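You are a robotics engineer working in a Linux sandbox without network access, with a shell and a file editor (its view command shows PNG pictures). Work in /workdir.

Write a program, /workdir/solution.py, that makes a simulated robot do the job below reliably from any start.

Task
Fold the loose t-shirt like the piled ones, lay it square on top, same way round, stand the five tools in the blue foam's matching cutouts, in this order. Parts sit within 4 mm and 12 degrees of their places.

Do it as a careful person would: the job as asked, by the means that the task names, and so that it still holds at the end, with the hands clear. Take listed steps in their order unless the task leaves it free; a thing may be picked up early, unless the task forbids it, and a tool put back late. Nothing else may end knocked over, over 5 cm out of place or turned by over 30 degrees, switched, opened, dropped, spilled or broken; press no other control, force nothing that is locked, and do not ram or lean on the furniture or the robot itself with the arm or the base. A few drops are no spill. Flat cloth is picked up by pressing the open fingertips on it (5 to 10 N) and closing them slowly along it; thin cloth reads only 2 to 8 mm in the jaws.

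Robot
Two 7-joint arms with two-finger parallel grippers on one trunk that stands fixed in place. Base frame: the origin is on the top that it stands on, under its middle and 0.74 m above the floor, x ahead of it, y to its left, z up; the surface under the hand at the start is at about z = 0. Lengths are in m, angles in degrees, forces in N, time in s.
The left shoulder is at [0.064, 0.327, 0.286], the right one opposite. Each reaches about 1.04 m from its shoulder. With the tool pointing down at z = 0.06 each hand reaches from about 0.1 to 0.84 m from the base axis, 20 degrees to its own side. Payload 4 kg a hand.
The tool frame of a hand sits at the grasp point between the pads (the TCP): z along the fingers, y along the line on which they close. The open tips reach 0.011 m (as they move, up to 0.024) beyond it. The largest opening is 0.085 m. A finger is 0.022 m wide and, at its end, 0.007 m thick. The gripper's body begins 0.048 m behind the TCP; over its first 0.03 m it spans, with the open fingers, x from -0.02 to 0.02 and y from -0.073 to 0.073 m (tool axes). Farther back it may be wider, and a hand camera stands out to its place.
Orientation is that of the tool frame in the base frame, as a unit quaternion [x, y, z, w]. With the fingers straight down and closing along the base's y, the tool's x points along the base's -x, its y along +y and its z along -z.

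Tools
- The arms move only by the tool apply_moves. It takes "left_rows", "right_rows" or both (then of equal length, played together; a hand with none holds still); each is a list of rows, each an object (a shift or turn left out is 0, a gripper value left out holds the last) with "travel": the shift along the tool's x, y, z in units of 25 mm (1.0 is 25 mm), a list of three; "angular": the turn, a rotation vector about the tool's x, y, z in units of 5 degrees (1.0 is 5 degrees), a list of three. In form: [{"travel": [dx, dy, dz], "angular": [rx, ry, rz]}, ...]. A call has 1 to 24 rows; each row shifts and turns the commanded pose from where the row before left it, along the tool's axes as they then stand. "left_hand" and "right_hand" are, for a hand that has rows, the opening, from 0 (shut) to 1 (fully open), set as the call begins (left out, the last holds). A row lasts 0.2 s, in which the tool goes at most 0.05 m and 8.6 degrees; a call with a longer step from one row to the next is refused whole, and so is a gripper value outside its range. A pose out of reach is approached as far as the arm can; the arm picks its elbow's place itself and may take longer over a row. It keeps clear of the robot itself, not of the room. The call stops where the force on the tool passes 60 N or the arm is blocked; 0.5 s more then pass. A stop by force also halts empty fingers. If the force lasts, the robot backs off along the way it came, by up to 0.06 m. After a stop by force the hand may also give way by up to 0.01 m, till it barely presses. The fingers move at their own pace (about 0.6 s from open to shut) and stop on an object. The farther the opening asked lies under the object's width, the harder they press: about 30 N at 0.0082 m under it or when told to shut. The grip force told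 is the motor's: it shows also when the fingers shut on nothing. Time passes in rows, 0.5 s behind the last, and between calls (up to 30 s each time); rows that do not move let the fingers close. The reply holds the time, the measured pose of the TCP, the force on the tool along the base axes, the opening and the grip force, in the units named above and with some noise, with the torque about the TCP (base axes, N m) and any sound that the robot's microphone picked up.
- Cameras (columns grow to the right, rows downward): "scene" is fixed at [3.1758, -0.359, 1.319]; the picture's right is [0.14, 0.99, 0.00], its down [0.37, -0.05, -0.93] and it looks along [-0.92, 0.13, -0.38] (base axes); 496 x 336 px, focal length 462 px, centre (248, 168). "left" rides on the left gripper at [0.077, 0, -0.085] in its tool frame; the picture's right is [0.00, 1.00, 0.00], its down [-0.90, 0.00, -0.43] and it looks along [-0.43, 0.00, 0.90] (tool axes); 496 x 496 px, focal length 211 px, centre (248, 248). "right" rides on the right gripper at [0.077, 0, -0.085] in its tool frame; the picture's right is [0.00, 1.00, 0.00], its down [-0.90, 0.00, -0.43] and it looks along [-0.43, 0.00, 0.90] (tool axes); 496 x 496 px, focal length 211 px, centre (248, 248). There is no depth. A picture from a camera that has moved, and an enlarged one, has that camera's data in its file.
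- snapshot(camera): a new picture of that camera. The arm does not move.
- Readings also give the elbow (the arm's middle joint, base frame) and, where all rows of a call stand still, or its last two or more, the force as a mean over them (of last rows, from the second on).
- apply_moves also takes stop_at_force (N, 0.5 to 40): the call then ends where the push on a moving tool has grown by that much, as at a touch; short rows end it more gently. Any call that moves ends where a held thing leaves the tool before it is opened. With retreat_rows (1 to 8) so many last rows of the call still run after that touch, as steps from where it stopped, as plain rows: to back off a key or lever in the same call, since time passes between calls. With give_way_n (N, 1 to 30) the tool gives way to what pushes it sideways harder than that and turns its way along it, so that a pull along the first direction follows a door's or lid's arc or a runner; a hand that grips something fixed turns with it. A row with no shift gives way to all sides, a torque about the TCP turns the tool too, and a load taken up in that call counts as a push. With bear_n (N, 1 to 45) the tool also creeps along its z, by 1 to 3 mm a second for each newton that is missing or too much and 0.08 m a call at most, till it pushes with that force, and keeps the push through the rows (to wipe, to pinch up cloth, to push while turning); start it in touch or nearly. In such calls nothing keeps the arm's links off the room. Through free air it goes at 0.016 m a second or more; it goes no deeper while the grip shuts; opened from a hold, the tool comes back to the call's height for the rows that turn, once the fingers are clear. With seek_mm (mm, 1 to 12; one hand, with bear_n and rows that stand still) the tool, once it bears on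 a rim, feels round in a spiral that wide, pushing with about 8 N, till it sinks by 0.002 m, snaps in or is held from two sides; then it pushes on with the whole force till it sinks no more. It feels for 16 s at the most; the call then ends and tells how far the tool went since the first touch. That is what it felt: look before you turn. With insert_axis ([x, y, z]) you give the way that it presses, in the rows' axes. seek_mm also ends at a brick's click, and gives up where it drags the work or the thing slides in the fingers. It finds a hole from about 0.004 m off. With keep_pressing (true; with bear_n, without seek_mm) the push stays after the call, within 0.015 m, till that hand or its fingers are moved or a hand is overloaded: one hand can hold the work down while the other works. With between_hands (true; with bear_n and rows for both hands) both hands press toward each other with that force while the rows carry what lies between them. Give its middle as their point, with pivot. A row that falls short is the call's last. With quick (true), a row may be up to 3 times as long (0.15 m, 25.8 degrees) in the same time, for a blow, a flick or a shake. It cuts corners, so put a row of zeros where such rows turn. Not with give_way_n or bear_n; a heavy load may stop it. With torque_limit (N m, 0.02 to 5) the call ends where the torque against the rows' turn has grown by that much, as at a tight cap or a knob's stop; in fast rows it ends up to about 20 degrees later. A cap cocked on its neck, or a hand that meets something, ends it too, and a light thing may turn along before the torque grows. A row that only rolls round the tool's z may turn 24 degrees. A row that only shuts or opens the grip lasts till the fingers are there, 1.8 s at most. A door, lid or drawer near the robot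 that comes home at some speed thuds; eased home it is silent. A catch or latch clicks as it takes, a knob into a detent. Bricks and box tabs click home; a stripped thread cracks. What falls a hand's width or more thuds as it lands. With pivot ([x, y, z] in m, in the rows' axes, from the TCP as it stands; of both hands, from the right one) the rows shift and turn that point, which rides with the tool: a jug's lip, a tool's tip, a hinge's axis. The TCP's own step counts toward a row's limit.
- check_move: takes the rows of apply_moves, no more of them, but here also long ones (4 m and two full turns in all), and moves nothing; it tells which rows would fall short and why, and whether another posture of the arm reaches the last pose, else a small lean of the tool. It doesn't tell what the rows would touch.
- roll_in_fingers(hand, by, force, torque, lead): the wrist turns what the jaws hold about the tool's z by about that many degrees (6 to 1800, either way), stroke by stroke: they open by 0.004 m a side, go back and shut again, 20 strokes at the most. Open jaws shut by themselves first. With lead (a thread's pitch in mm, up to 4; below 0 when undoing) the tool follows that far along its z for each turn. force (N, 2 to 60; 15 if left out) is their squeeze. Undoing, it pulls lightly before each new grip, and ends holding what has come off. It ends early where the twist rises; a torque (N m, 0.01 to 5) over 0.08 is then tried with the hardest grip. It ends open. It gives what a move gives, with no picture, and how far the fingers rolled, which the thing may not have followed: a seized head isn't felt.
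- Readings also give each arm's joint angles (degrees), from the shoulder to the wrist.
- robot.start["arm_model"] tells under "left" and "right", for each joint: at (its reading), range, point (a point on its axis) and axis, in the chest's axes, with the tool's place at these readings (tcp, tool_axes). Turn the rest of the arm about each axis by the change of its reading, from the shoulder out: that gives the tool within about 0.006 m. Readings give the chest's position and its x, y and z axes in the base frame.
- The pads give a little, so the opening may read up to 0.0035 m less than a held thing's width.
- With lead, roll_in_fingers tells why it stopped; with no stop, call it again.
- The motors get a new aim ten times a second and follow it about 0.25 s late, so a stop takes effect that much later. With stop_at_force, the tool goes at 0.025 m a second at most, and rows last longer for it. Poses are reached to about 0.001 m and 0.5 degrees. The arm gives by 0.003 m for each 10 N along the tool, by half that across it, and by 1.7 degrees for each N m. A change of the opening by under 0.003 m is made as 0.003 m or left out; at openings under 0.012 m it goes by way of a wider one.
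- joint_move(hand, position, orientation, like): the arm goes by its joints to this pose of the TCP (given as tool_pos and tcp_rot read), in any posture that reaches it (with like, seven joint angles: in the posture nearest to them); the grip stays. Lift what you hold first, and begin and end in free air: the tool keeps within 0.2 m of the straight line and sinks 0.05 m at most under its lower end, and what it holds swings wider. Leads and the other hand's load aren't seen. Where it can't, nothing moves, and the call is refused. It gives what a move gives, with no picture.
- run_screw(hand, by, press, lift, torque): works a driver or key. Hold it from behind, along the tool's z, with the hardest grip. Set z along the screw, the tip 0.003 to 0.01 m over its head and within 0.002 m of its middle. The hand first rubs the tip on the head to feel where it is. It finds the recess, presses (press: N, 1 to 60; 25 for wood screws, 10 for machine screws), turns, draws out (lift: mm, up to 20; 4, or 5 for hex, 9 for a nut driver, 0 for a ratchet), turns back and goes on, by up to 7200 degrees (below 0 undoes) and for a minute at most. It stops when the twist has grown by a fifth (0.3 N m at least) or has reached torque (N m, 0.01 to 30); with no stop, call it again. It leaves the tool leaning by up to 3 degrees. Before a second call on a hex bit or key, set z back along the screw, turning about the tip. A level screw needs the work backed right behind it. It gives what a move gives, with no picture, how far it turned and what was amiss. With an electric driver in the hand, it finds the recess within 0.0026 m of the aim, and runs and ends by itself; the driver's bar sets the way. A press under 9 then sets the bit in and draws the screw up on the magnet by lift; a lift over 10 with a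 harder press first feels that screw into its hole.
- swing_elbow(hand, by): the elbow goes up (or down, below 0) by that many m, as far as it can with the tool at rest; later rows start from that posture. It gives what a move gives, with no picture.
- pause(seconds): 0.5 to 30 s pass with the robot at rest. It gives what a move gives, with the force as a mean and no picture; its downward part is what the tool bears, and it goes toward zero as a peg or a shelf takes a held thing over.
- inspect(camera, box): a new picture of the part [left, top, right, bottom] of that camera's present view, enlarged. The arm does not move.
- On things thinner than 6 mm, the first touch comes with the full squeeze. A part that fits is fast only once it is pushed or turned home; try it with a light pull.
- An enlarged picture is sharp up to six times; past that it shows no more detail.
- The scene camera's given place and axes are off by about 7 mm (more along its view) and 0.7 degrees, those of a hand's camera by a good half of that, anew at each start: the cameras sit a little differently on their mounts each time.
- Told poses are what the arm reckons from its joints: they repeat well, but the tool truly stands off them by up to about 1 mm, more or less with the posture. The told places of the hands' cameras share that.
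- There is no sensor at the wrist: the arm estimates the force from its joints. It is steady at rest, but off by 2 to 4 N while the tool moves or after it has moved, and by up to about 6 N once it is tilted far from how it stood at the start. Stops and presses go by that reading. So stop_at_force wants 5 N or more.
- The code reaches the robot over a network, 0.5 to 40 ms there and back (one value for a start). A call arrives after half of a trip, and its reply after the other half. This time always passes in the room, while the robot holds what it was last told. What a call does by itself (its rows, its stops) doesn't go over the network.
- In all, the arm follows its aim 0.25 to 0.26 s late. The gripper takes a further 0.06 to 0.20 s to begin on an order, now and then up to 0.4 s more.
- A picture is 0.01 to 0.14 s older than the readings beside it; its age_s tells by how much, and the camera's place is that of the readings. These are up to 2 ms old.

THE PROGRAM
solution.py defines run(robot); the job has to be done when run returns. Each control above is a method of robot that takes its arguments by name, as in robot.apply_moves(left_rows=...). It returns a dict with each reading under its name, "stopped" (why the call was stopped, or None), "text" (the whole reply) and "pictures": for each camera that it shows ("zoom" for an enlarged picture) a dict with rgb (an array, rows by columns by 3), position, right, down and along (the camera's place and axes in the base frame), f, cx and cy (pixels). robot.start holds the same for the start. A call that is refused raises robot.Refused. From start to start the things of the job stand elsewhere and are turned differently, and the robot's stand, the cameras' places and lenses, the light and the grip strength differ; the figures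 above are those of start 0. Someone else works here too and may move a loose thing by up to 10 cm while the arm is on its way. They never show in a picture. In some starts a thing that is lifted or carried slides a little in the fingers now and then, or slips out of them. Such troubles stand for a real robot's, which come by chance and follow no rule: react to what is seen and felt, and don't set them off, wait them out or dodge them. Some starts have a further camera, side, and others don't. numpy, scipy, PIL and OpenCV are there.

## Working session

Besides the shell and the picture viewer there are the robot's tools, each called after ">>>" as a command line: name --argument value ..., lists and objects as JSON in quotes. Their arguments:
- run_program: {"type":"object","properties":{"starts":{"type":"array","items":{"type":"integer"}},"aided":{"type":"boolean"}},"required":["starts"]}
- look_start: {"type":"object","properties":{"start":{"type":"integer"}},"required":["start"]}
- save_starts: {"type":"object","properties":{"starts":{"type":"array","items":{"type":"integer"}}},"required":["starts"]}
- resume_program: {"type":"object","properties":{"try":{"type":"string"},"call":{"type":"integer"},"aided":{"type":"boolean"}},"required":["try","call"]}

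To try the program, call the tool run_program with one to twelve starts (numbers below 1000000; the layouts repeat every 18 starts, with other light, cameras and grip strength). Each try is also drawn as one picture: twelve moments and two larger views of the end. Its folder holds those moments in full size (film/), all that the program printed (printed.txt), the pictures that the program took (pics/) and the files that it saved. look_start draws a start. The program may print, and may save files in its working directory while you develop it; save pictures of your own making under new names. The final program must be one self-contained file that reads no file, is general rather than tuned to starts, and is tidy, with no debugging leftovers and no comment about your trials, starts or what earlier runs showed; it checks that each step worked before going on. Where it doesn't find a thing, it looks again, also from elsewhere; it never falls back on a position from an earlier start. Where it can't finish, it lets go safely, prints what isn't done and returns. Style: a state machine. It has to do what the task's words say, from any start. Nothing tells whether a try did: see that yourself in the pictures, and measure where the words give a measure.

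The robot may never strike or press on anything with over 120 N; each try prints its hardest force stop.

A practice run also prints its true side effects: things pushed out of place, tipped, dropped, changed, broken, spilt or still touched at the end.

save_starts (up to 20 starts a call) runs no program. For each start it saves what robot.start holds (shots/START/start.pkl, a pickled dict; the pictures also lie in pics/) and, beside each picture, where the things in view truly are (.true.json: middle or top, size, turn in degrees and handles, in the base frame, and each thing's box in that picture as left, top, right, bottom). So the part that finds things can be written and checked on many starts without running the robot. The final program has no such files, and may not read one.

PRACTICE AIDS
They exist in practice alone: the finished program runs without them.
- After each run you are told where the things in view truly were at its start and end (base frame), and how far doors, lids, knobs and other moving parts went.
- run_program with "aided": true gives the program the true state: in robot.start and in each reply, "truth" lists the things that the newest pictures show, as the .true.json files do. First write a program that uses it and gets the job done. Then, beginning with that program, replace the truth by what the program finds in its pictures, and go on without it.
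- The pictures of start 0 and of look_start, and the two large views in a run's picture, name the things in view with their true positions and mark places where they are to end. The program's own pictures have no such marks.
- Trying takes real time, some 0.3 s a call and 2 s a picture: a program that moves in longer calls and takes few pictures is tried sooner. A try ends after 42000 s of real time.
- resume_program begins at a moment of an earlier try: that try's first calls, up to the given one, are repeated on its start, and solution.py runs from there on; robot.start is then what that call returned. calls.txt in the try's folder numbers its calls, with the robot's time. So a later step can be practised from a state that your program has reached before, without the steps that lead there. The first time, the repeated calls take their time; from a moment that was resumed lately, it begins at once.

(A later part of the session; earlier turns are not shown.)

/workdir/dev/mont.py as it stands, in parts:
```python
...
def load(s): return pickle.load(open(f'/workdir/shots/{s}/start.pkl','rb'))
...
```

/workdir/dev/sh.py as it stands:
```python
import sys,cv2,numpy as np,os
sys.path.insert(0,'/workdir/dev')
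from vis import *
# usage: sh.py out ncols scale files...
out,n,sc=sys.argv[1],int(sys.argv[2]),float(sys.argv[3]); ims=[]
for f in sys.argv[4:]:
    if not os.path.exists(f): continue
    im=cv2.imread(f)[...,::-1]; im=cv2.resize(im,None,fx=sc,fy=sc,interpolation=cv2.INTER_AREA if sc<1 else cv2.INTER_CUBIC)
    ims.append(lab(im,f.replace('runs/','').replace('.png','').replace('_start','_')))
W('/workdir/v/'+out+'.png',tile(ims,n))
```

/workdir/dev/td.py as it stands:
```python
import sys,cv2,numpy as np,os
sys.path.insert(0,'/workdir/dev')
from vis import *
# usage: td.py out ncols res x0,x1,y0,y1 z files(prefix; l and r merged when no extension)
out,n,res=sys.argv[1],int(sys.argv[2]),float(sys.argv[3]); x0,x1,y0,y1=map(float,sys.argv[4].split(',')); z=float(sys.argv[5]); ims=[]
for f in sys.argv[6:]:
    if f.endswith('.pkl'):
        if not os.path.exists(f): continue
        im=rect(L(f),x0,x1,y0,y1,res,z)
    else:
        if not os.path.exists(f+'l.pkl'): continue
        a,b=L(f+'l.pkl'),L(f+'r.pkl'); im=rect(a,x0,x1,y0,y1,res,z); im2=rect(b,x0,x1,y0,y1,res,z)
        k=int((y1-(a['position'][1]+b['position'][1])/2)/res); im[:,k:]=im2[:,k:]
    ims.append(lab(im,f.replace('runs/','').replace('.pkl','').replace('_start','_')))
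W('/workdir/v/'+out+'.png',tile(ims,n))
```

View /workdir/v/a.png

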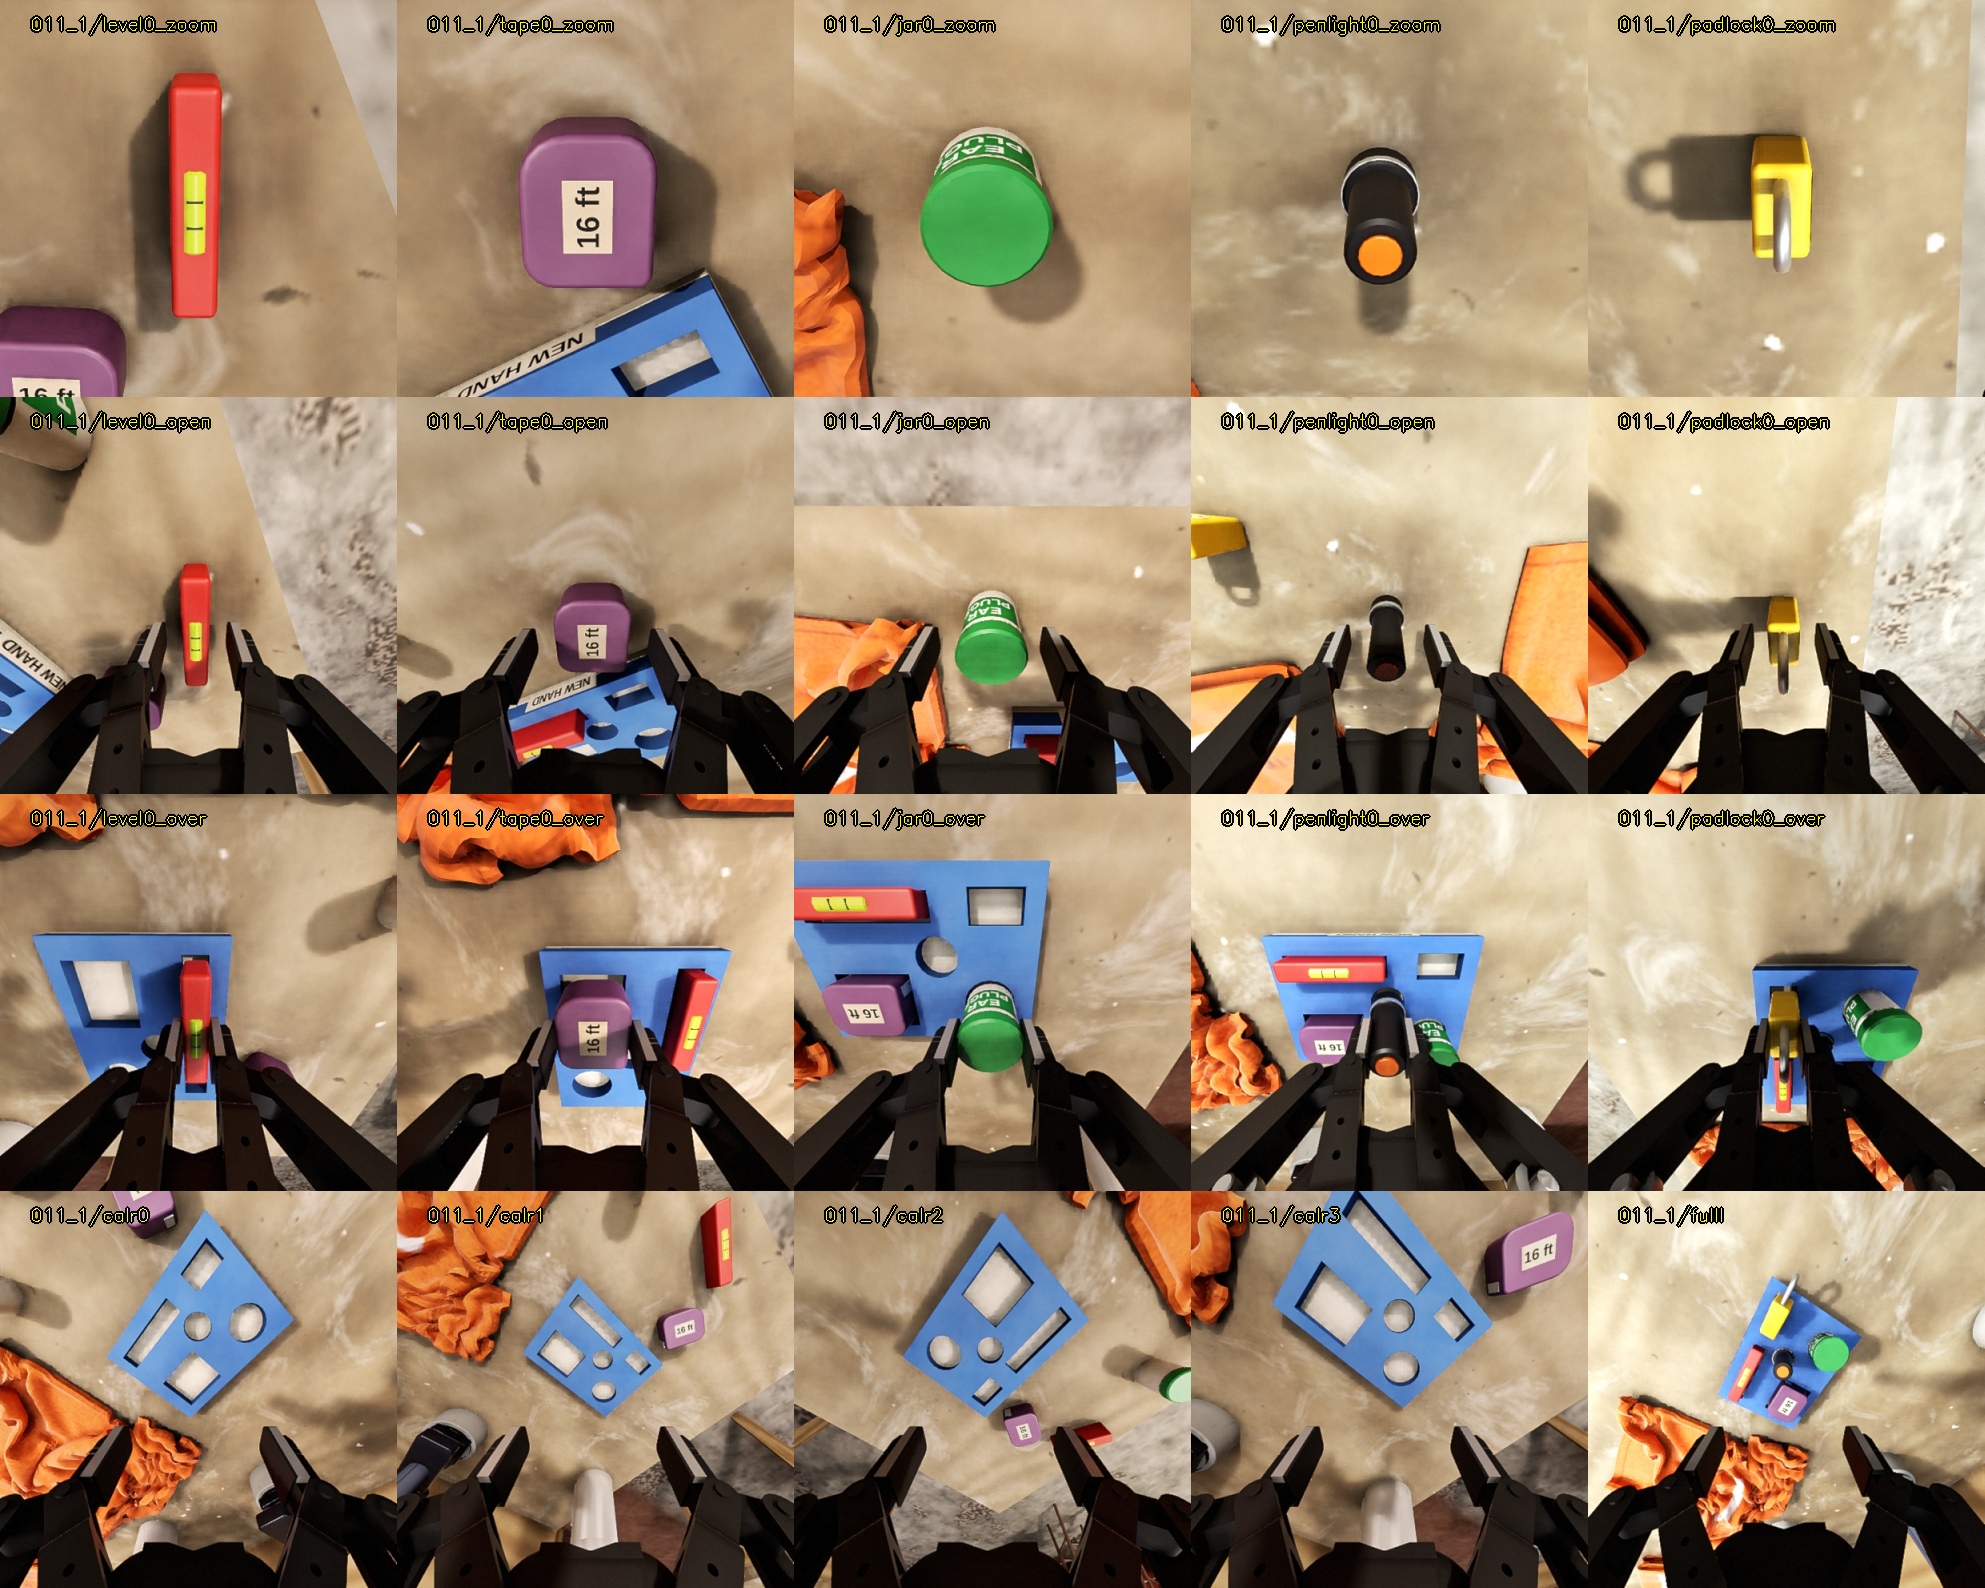

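```bash
cd /workdir; ls runs/010_start0/pics | head -12; python3 - <<'E'
import json,glob,numpy as np
for r in sorted(glob.glob('runs/0[01][089]_start*')):
    last={}; ev=[]
    for f in sorted(glob.glob(r+'/pics/*.true.json')):
        d=json.load(open(f))
        for t in d['things']:
            n=t['name']
            if 'shirt' in n or 'foam' in n: continue
            c=np.array(t['centre'])
            if n in last and np.linalg.norm(c-last[n])>.004:
                parked=abs(c[1]+.36)<.006 or abs(c[0]+.05)<.006
                if not parked or t['tilt']>5: ev.append(f"t={d['time_s']:.0f} {n.split()[-1]} {last[n][:2]}->{c} tilt {t['tilt']}")
            last[n]=c
    print(r,ev)
E
```

```text
000_left.json
000_left.png
000_right.json
000_right.png
000_scene.json
000_scene.png
005_left.json
005_left.png
006_right.json
006_right.png
008_right.json
008_right.png
runs/008_start0 []
runs/008_start1 []
runs/008_start13 []
runs/008_start14 []
runs/008_start3 []
runs/008_start4 []
runs/008_start43 []
runs/008_start7 []
runs/009_start0 []
runs/009_start1 []
runs/009_start13 []
runs/009_start14 []
runs/009_start187 []
runs/009_start2 []
runs/009_start3 []
runs/009_start4 []
runs/009_start43 []
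runs/009_start5 []
runs/009_start7 []
runs/009_start9 []
runs/010_start0 []
runs/010_start1 []
runs/010_start13 []
runs/010_start14 []
runs/010_start3 []
runs/010_start4 []
runs/010_start43 []
runs/010_start7 []
```

```bash
cd /workdir; for s in 0 13; do sed -n 1,53p runs/010_start$s/calls.txt | awk '{printf "%s:%s:%s ",$1,$2,substr($4,1,4)}'; echo; ls runs/010_start$s/pics/*.png | xargs -n1 basename | head -22 | tr '\n' ' '; echo; done; python3 dev/sh.py a 8 0.5 $(ls runs/010_start0/pics/*.png | sed -n 6,21p) $(ls runs/010_start13/pics/*.png | sed -n 6,21p)
```

```text
1:7.6:join 2:15.7:join 3:15.7:snap 4:15.7:snap 5:18.2:appl 6:18.3:snap 7:19.9:appl 8:21.3:appl 9:22.6:appl 10:23.9:appl 11:23.9:snap 12:25.1:appl 13:25.1:snap 14:27.4:appl 15:29.0:appl 16:31.8:appl 17:33.7:appl 18:35.8:appl 19:35.8:snap 20:37.4:appl 21:37.4:snap 22:38.8:appl 23:40.4:appl 24:43.1:appl 25:44.2:appl 26:45.4:appl 27:45.4:snap 28:48.1:appl 29:48.1:snap 30:49.9:appl 31:51.0:appl 32:54.7:appl 33:56.0:appl 34:57.4:appl 35:57.4:snap 36:60.7:appl 37:60.8:snap 38:62.1:appl 39:63.2:appl 40:68.7:appl 41:69.4:appl 42:70.4:appl 43:71.5:appl 44:71.5:snap 45:75.8:appl 46:75.8:snap 47:77.2:appl 48:78.3:appl 49:83.0:appl 50:84.2:appl 51:85.3:appl 52:85.3:snap 53:90.7:appl 
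000_left.png 000_right.png 000_scene.png 005_left.png 006_right.png 008_right.png 014_right.png 016_right.png 024_right.png 026_right.png 034_right.png 036_right.png 044_right.png 046_left.png 055_left.png 058_left.png 065_left.png 075_zoom.png 080_left.png 081_right.png 082_zoom.png 090_zoom.png 
1:8.5:join 2:16.4:join 3:16.4:snap 4:16.4:snap 5:20.0:appl 6:20.0:snap 7:21.6:appl 8:23.1:appl 9:24.4:appl 10:25.7:appl 11:25.7:snap 12:31.1:appl 13:31.8:appl 14:31.8:snap 15:33.5:appl 16:35.1:appl 17:39.0:appl 18:40.1:appl 19:41.5:appl 20:41.5:snap 21:44.4:appl 22:44.4:snap 23:45.9:appl 24:47.4:appl 25:51.6:appl 26:53.3:appl 27:54.8:appl 28:54.8:snap 29:57.9:appl 30:57.9:snap 31:59.2:appl 32:61.6:appl 33:65.2:appl 34:66.1:appl 35:67.2:appl 36:67.2:snap 37:69.3:appl 38:69.3:snap 39:70.9:appl 40:72.4:appl 41:77.0:appl 42:78.3:appl 43:80.2:appl 44:80.2:snap 45:84.7:appl 46:84.7:snap 47:86.1:appl 48:87.8:appl 49:92.5:appl 50:93.5:appl 51:95.4:appl 52:95.4:snap 53:100.8:appl 
000_left.png 000_right.png 000_scene.png 000_side.png 005_left.png 006_right.png 008_right.png 014_right.png 018_right.png 025_right.png 028_right.png 035_right.png 038_right.png 045_right.png 047_left.png 055_left.png 058_left.png 065_left.png 075_zoom.png 080_left.png 081_right.png 082_zoom.png xargs: basename: terminated by signal 13
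xargs: basename: terminated by signal 13
```

View /workdir/v/a.png

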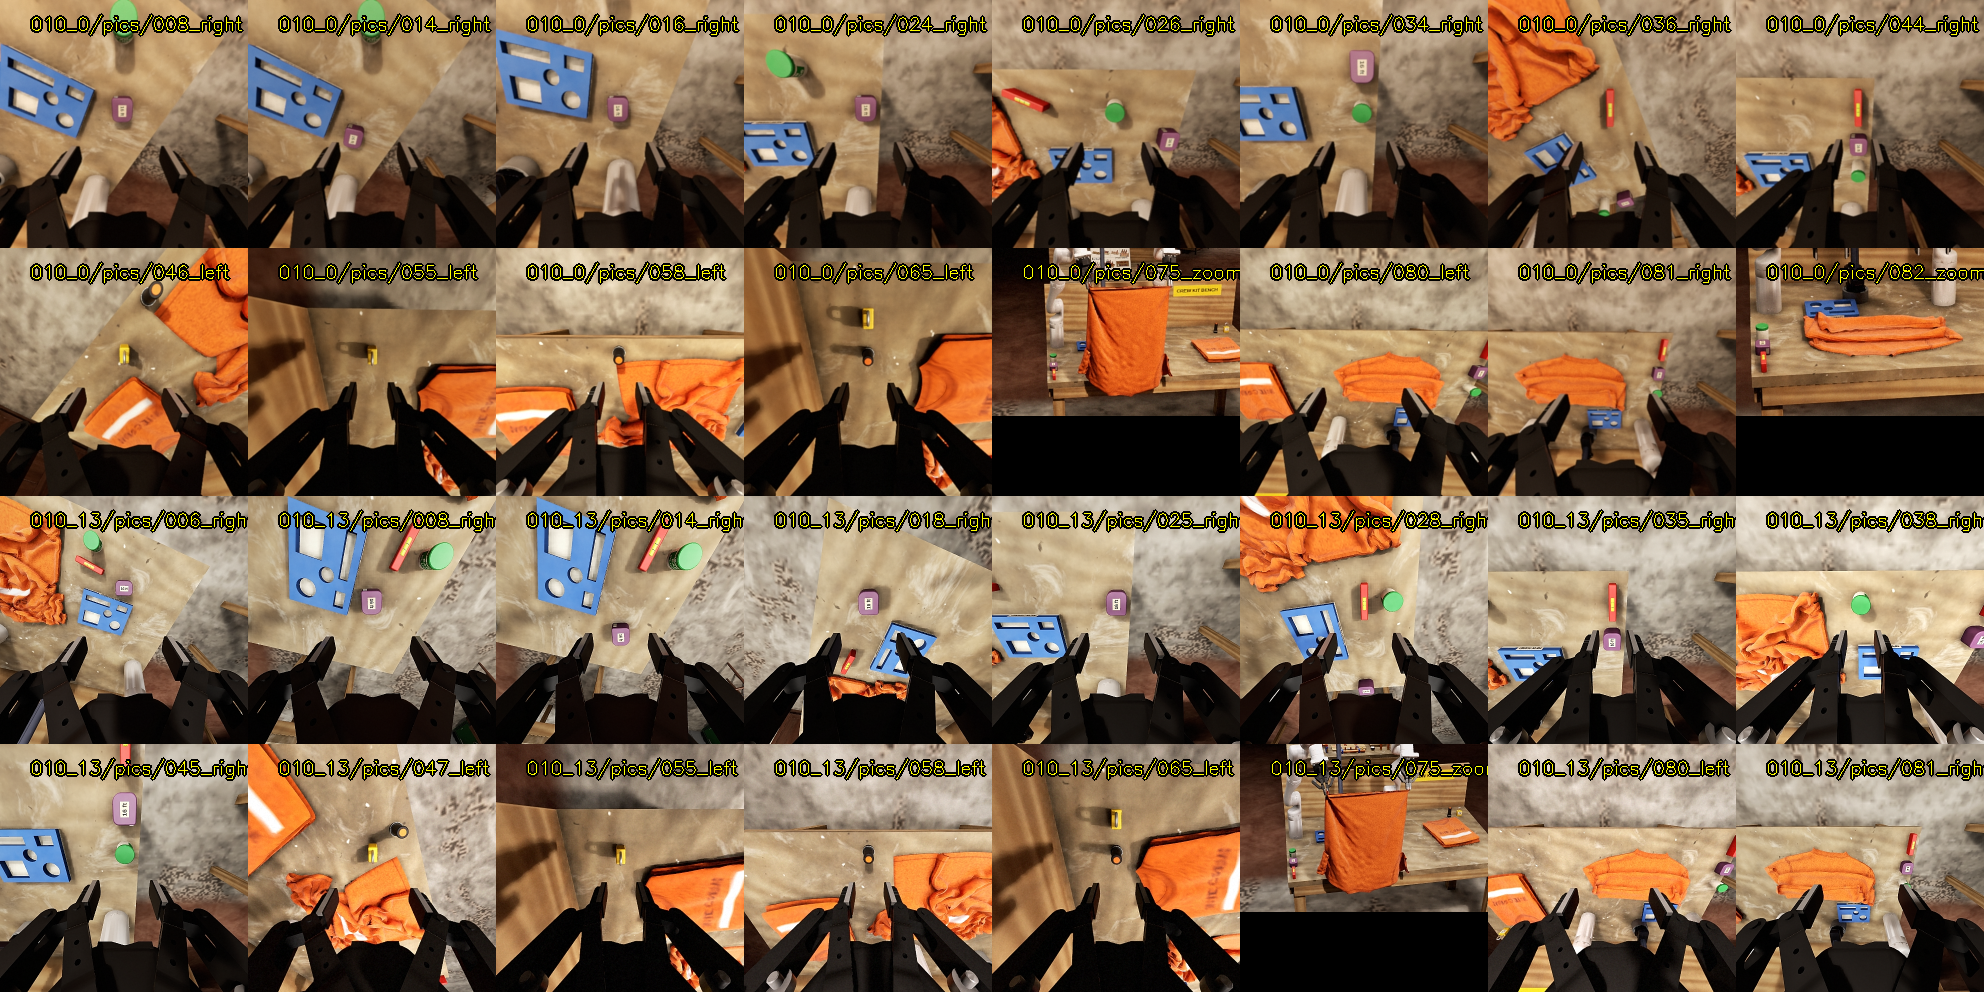

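```bash
cd /workdir; python3 dev/td.py b 3 0.0009 0.0,0.5,0.53,0.97 0.03 runs/011_start{0,1,13}/pile.pkl; python3 dev/sh.py a 4 1 runs/009_start{0,1,7,9}/h3.png runs/009_start{0,1,7,9}/w3.png; grep SHIRT runs/009_start0/log.txt | tail -3; grep SHIRT runs/010_start0/log.txt | head -1;  grep SHIRT runs/010_start4/log.txt | head -1
```

```text
SHIRT {'centre': [0.44, 0.133, 0.016], 'corners': [[0.296, -0.003, 0.013], [0.549, -0.025, 0.007], [0.549, 0.334, 0.005], [0.344, 0.313, 0.009]], 'top_z': 0.05, 'own_corners': [[0.398, 0.257, 0.003], [0.429, 0.244, 0.003], [0.493, 0.14, 0.02], [0.446, 0.125, 0.006]], 'lies_open': 0.28, 'neck': [0.43, 0.294, 0.004]}
SHIRT {'centre': [0.439, 0.131, 0.015], 'corners': [[0.309, 0.278, 0.018], [0.296, -0.004, 0.012], [0.562, -0.018, 0.019], [0.566, 0.323, 0.015]], 'top_z': 0.05, 'own_corners': [[0.397, 0.256, 0.002], [0.427, 0.241, 0.002], [0.492, 0.138, 0.021], [0.445, 0.124, 0.005]], 'lies_open': 0.29, 'neck': [0.429, 0.292, 0.004]}
SHIRT {'centre': [0.439, 0.131, 0.015], 'corners': [[0.309, 0.278, 0.018], [0.296, -0.004, 0.012], [0.562, -0.018, 0.019], [0.566, 0.323, 0.015]], 'top_z': 0.05, 'own_corners': [[0.397, 0.256, 0.002], [0.427, 0.241, 0.002], [0.492, 0.138, 0.021], [0.445, 0.124, 0.005]], 'lies_open': 0.29, 'neck': [0.429, 0.292, 0.004]}
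SHIRT {'centre': [0.673, 0.035, 0.249], 'corners': [[0.611, -0.222, 0.07], [0.648, -0.226, 0.08], [0.711, 0.285, 0.164], [0.631, 0.302, 0.028]], 'top_z': 0.611, 'own_corners': [[0.694, -0.16, 0.589], [0.694, 0.278, 0.584], [0.656, 0.31, 0.027], [0.655, -0.205, 0.076]], 'lies_open': 0.09, 'neck': [0.686, 0.011, -0.058]}
SHIRT {'centre': [0.67, 0.035, 0.247], 'corners': [[0.609, 0.284, 0.027], [0.613, -0.22, 0.068], [0.678, -0.197, 0.08], [0.69, 0.294, 0.163]], 'top_z': 0.614, 'own_corners': [[0.684, -0.174, 0.601], [0.693, 0.275, 0.584], [0.631, 0.299, 0.025], [0.661, -0.2, 0.073]], 'lies_open': 0.11, 'neck': [0.682, 0.01, -0.06]}
```

View /workdir/v/a.png

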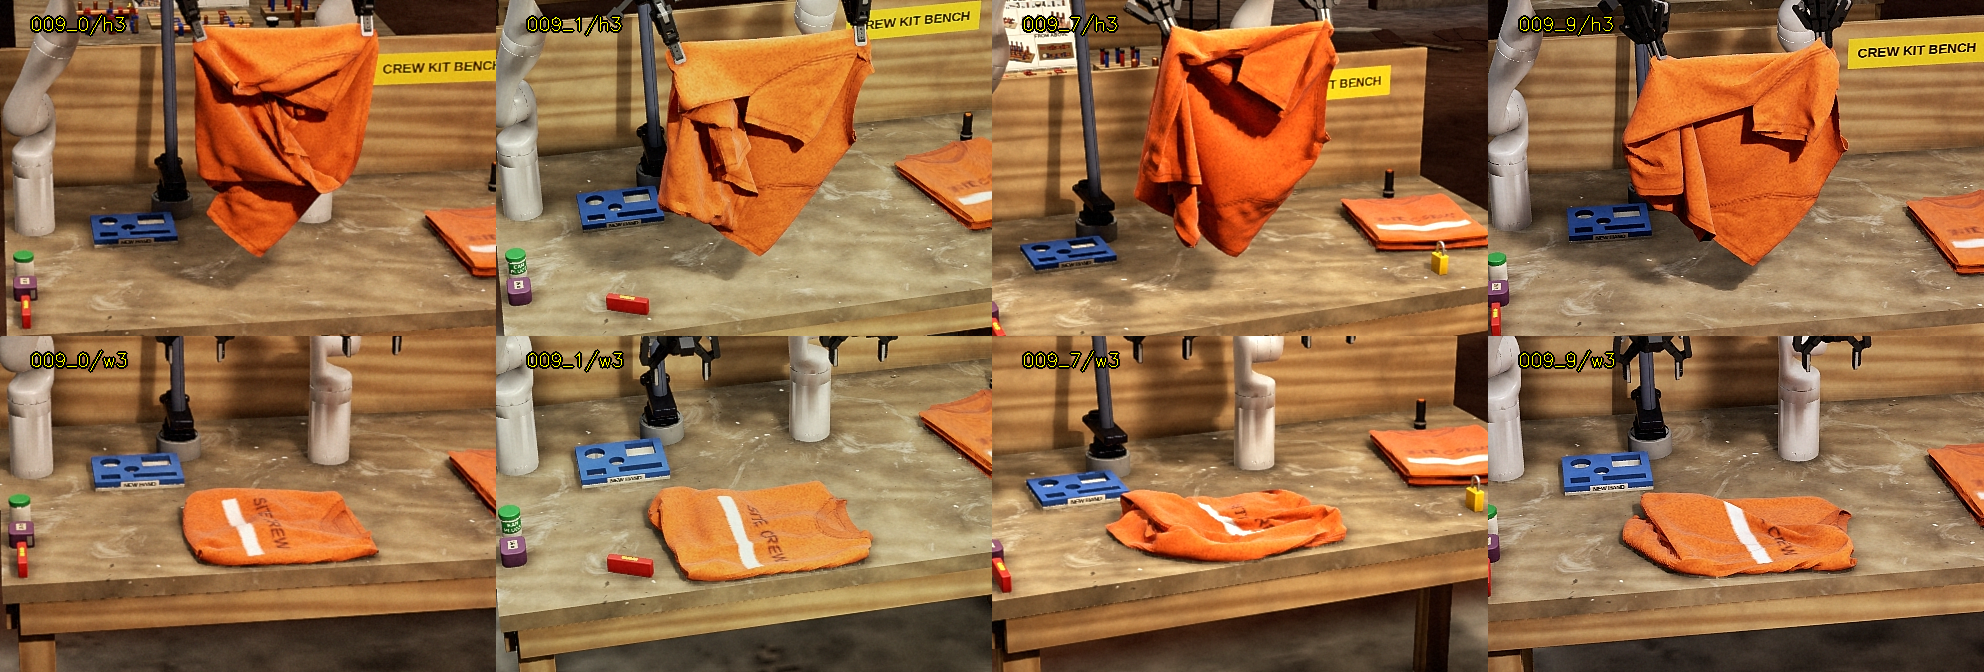

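View /workdir/v/b.png

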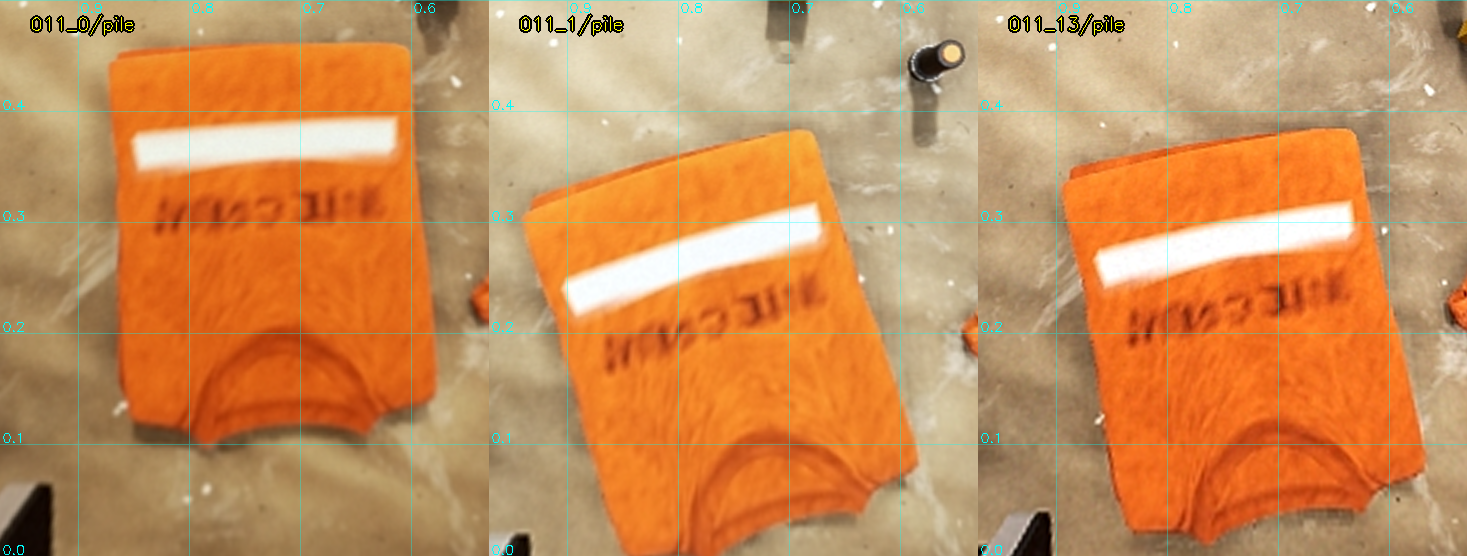

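```bash
cd /workdir; ls; ls dev; ls runs | tail -30; wc -l dev/*.py
```

```text
dev
pics
runs
shots
solution.py
start0
v
e1.py
e2.py
e3.py
e4.py
e5.py
fake.py
lib0.py
mk.py
mont.py
sh.py
td.py
vis.py
008_start3
008_start4
008_start43
008_start7
009_start0
009_start1
009_start13
009_start14
009_start187
009_start2
009_start3
009_start4
009_start43
009_start5
009_start7
009_start9
010_start0
010_start1
010_start13
010_start14
010_start3
010_start4
010_start43
010_start7
011_start0
011_start1
011_start13
011_start14
011_start3
011_start7
   22 dev/e1.py
   69 dev/e2.py
   83 dev/e3.py
   41 dev/e4.py
   52 dev/e5.py
   60 dev/fake.py
  257 dev/lib0.py
    5 dev/mk.py
   12 dev/mont.py
   10 dev/sh.py
   15 dev/td.py
   27 dev/vis.py
  653 total
```

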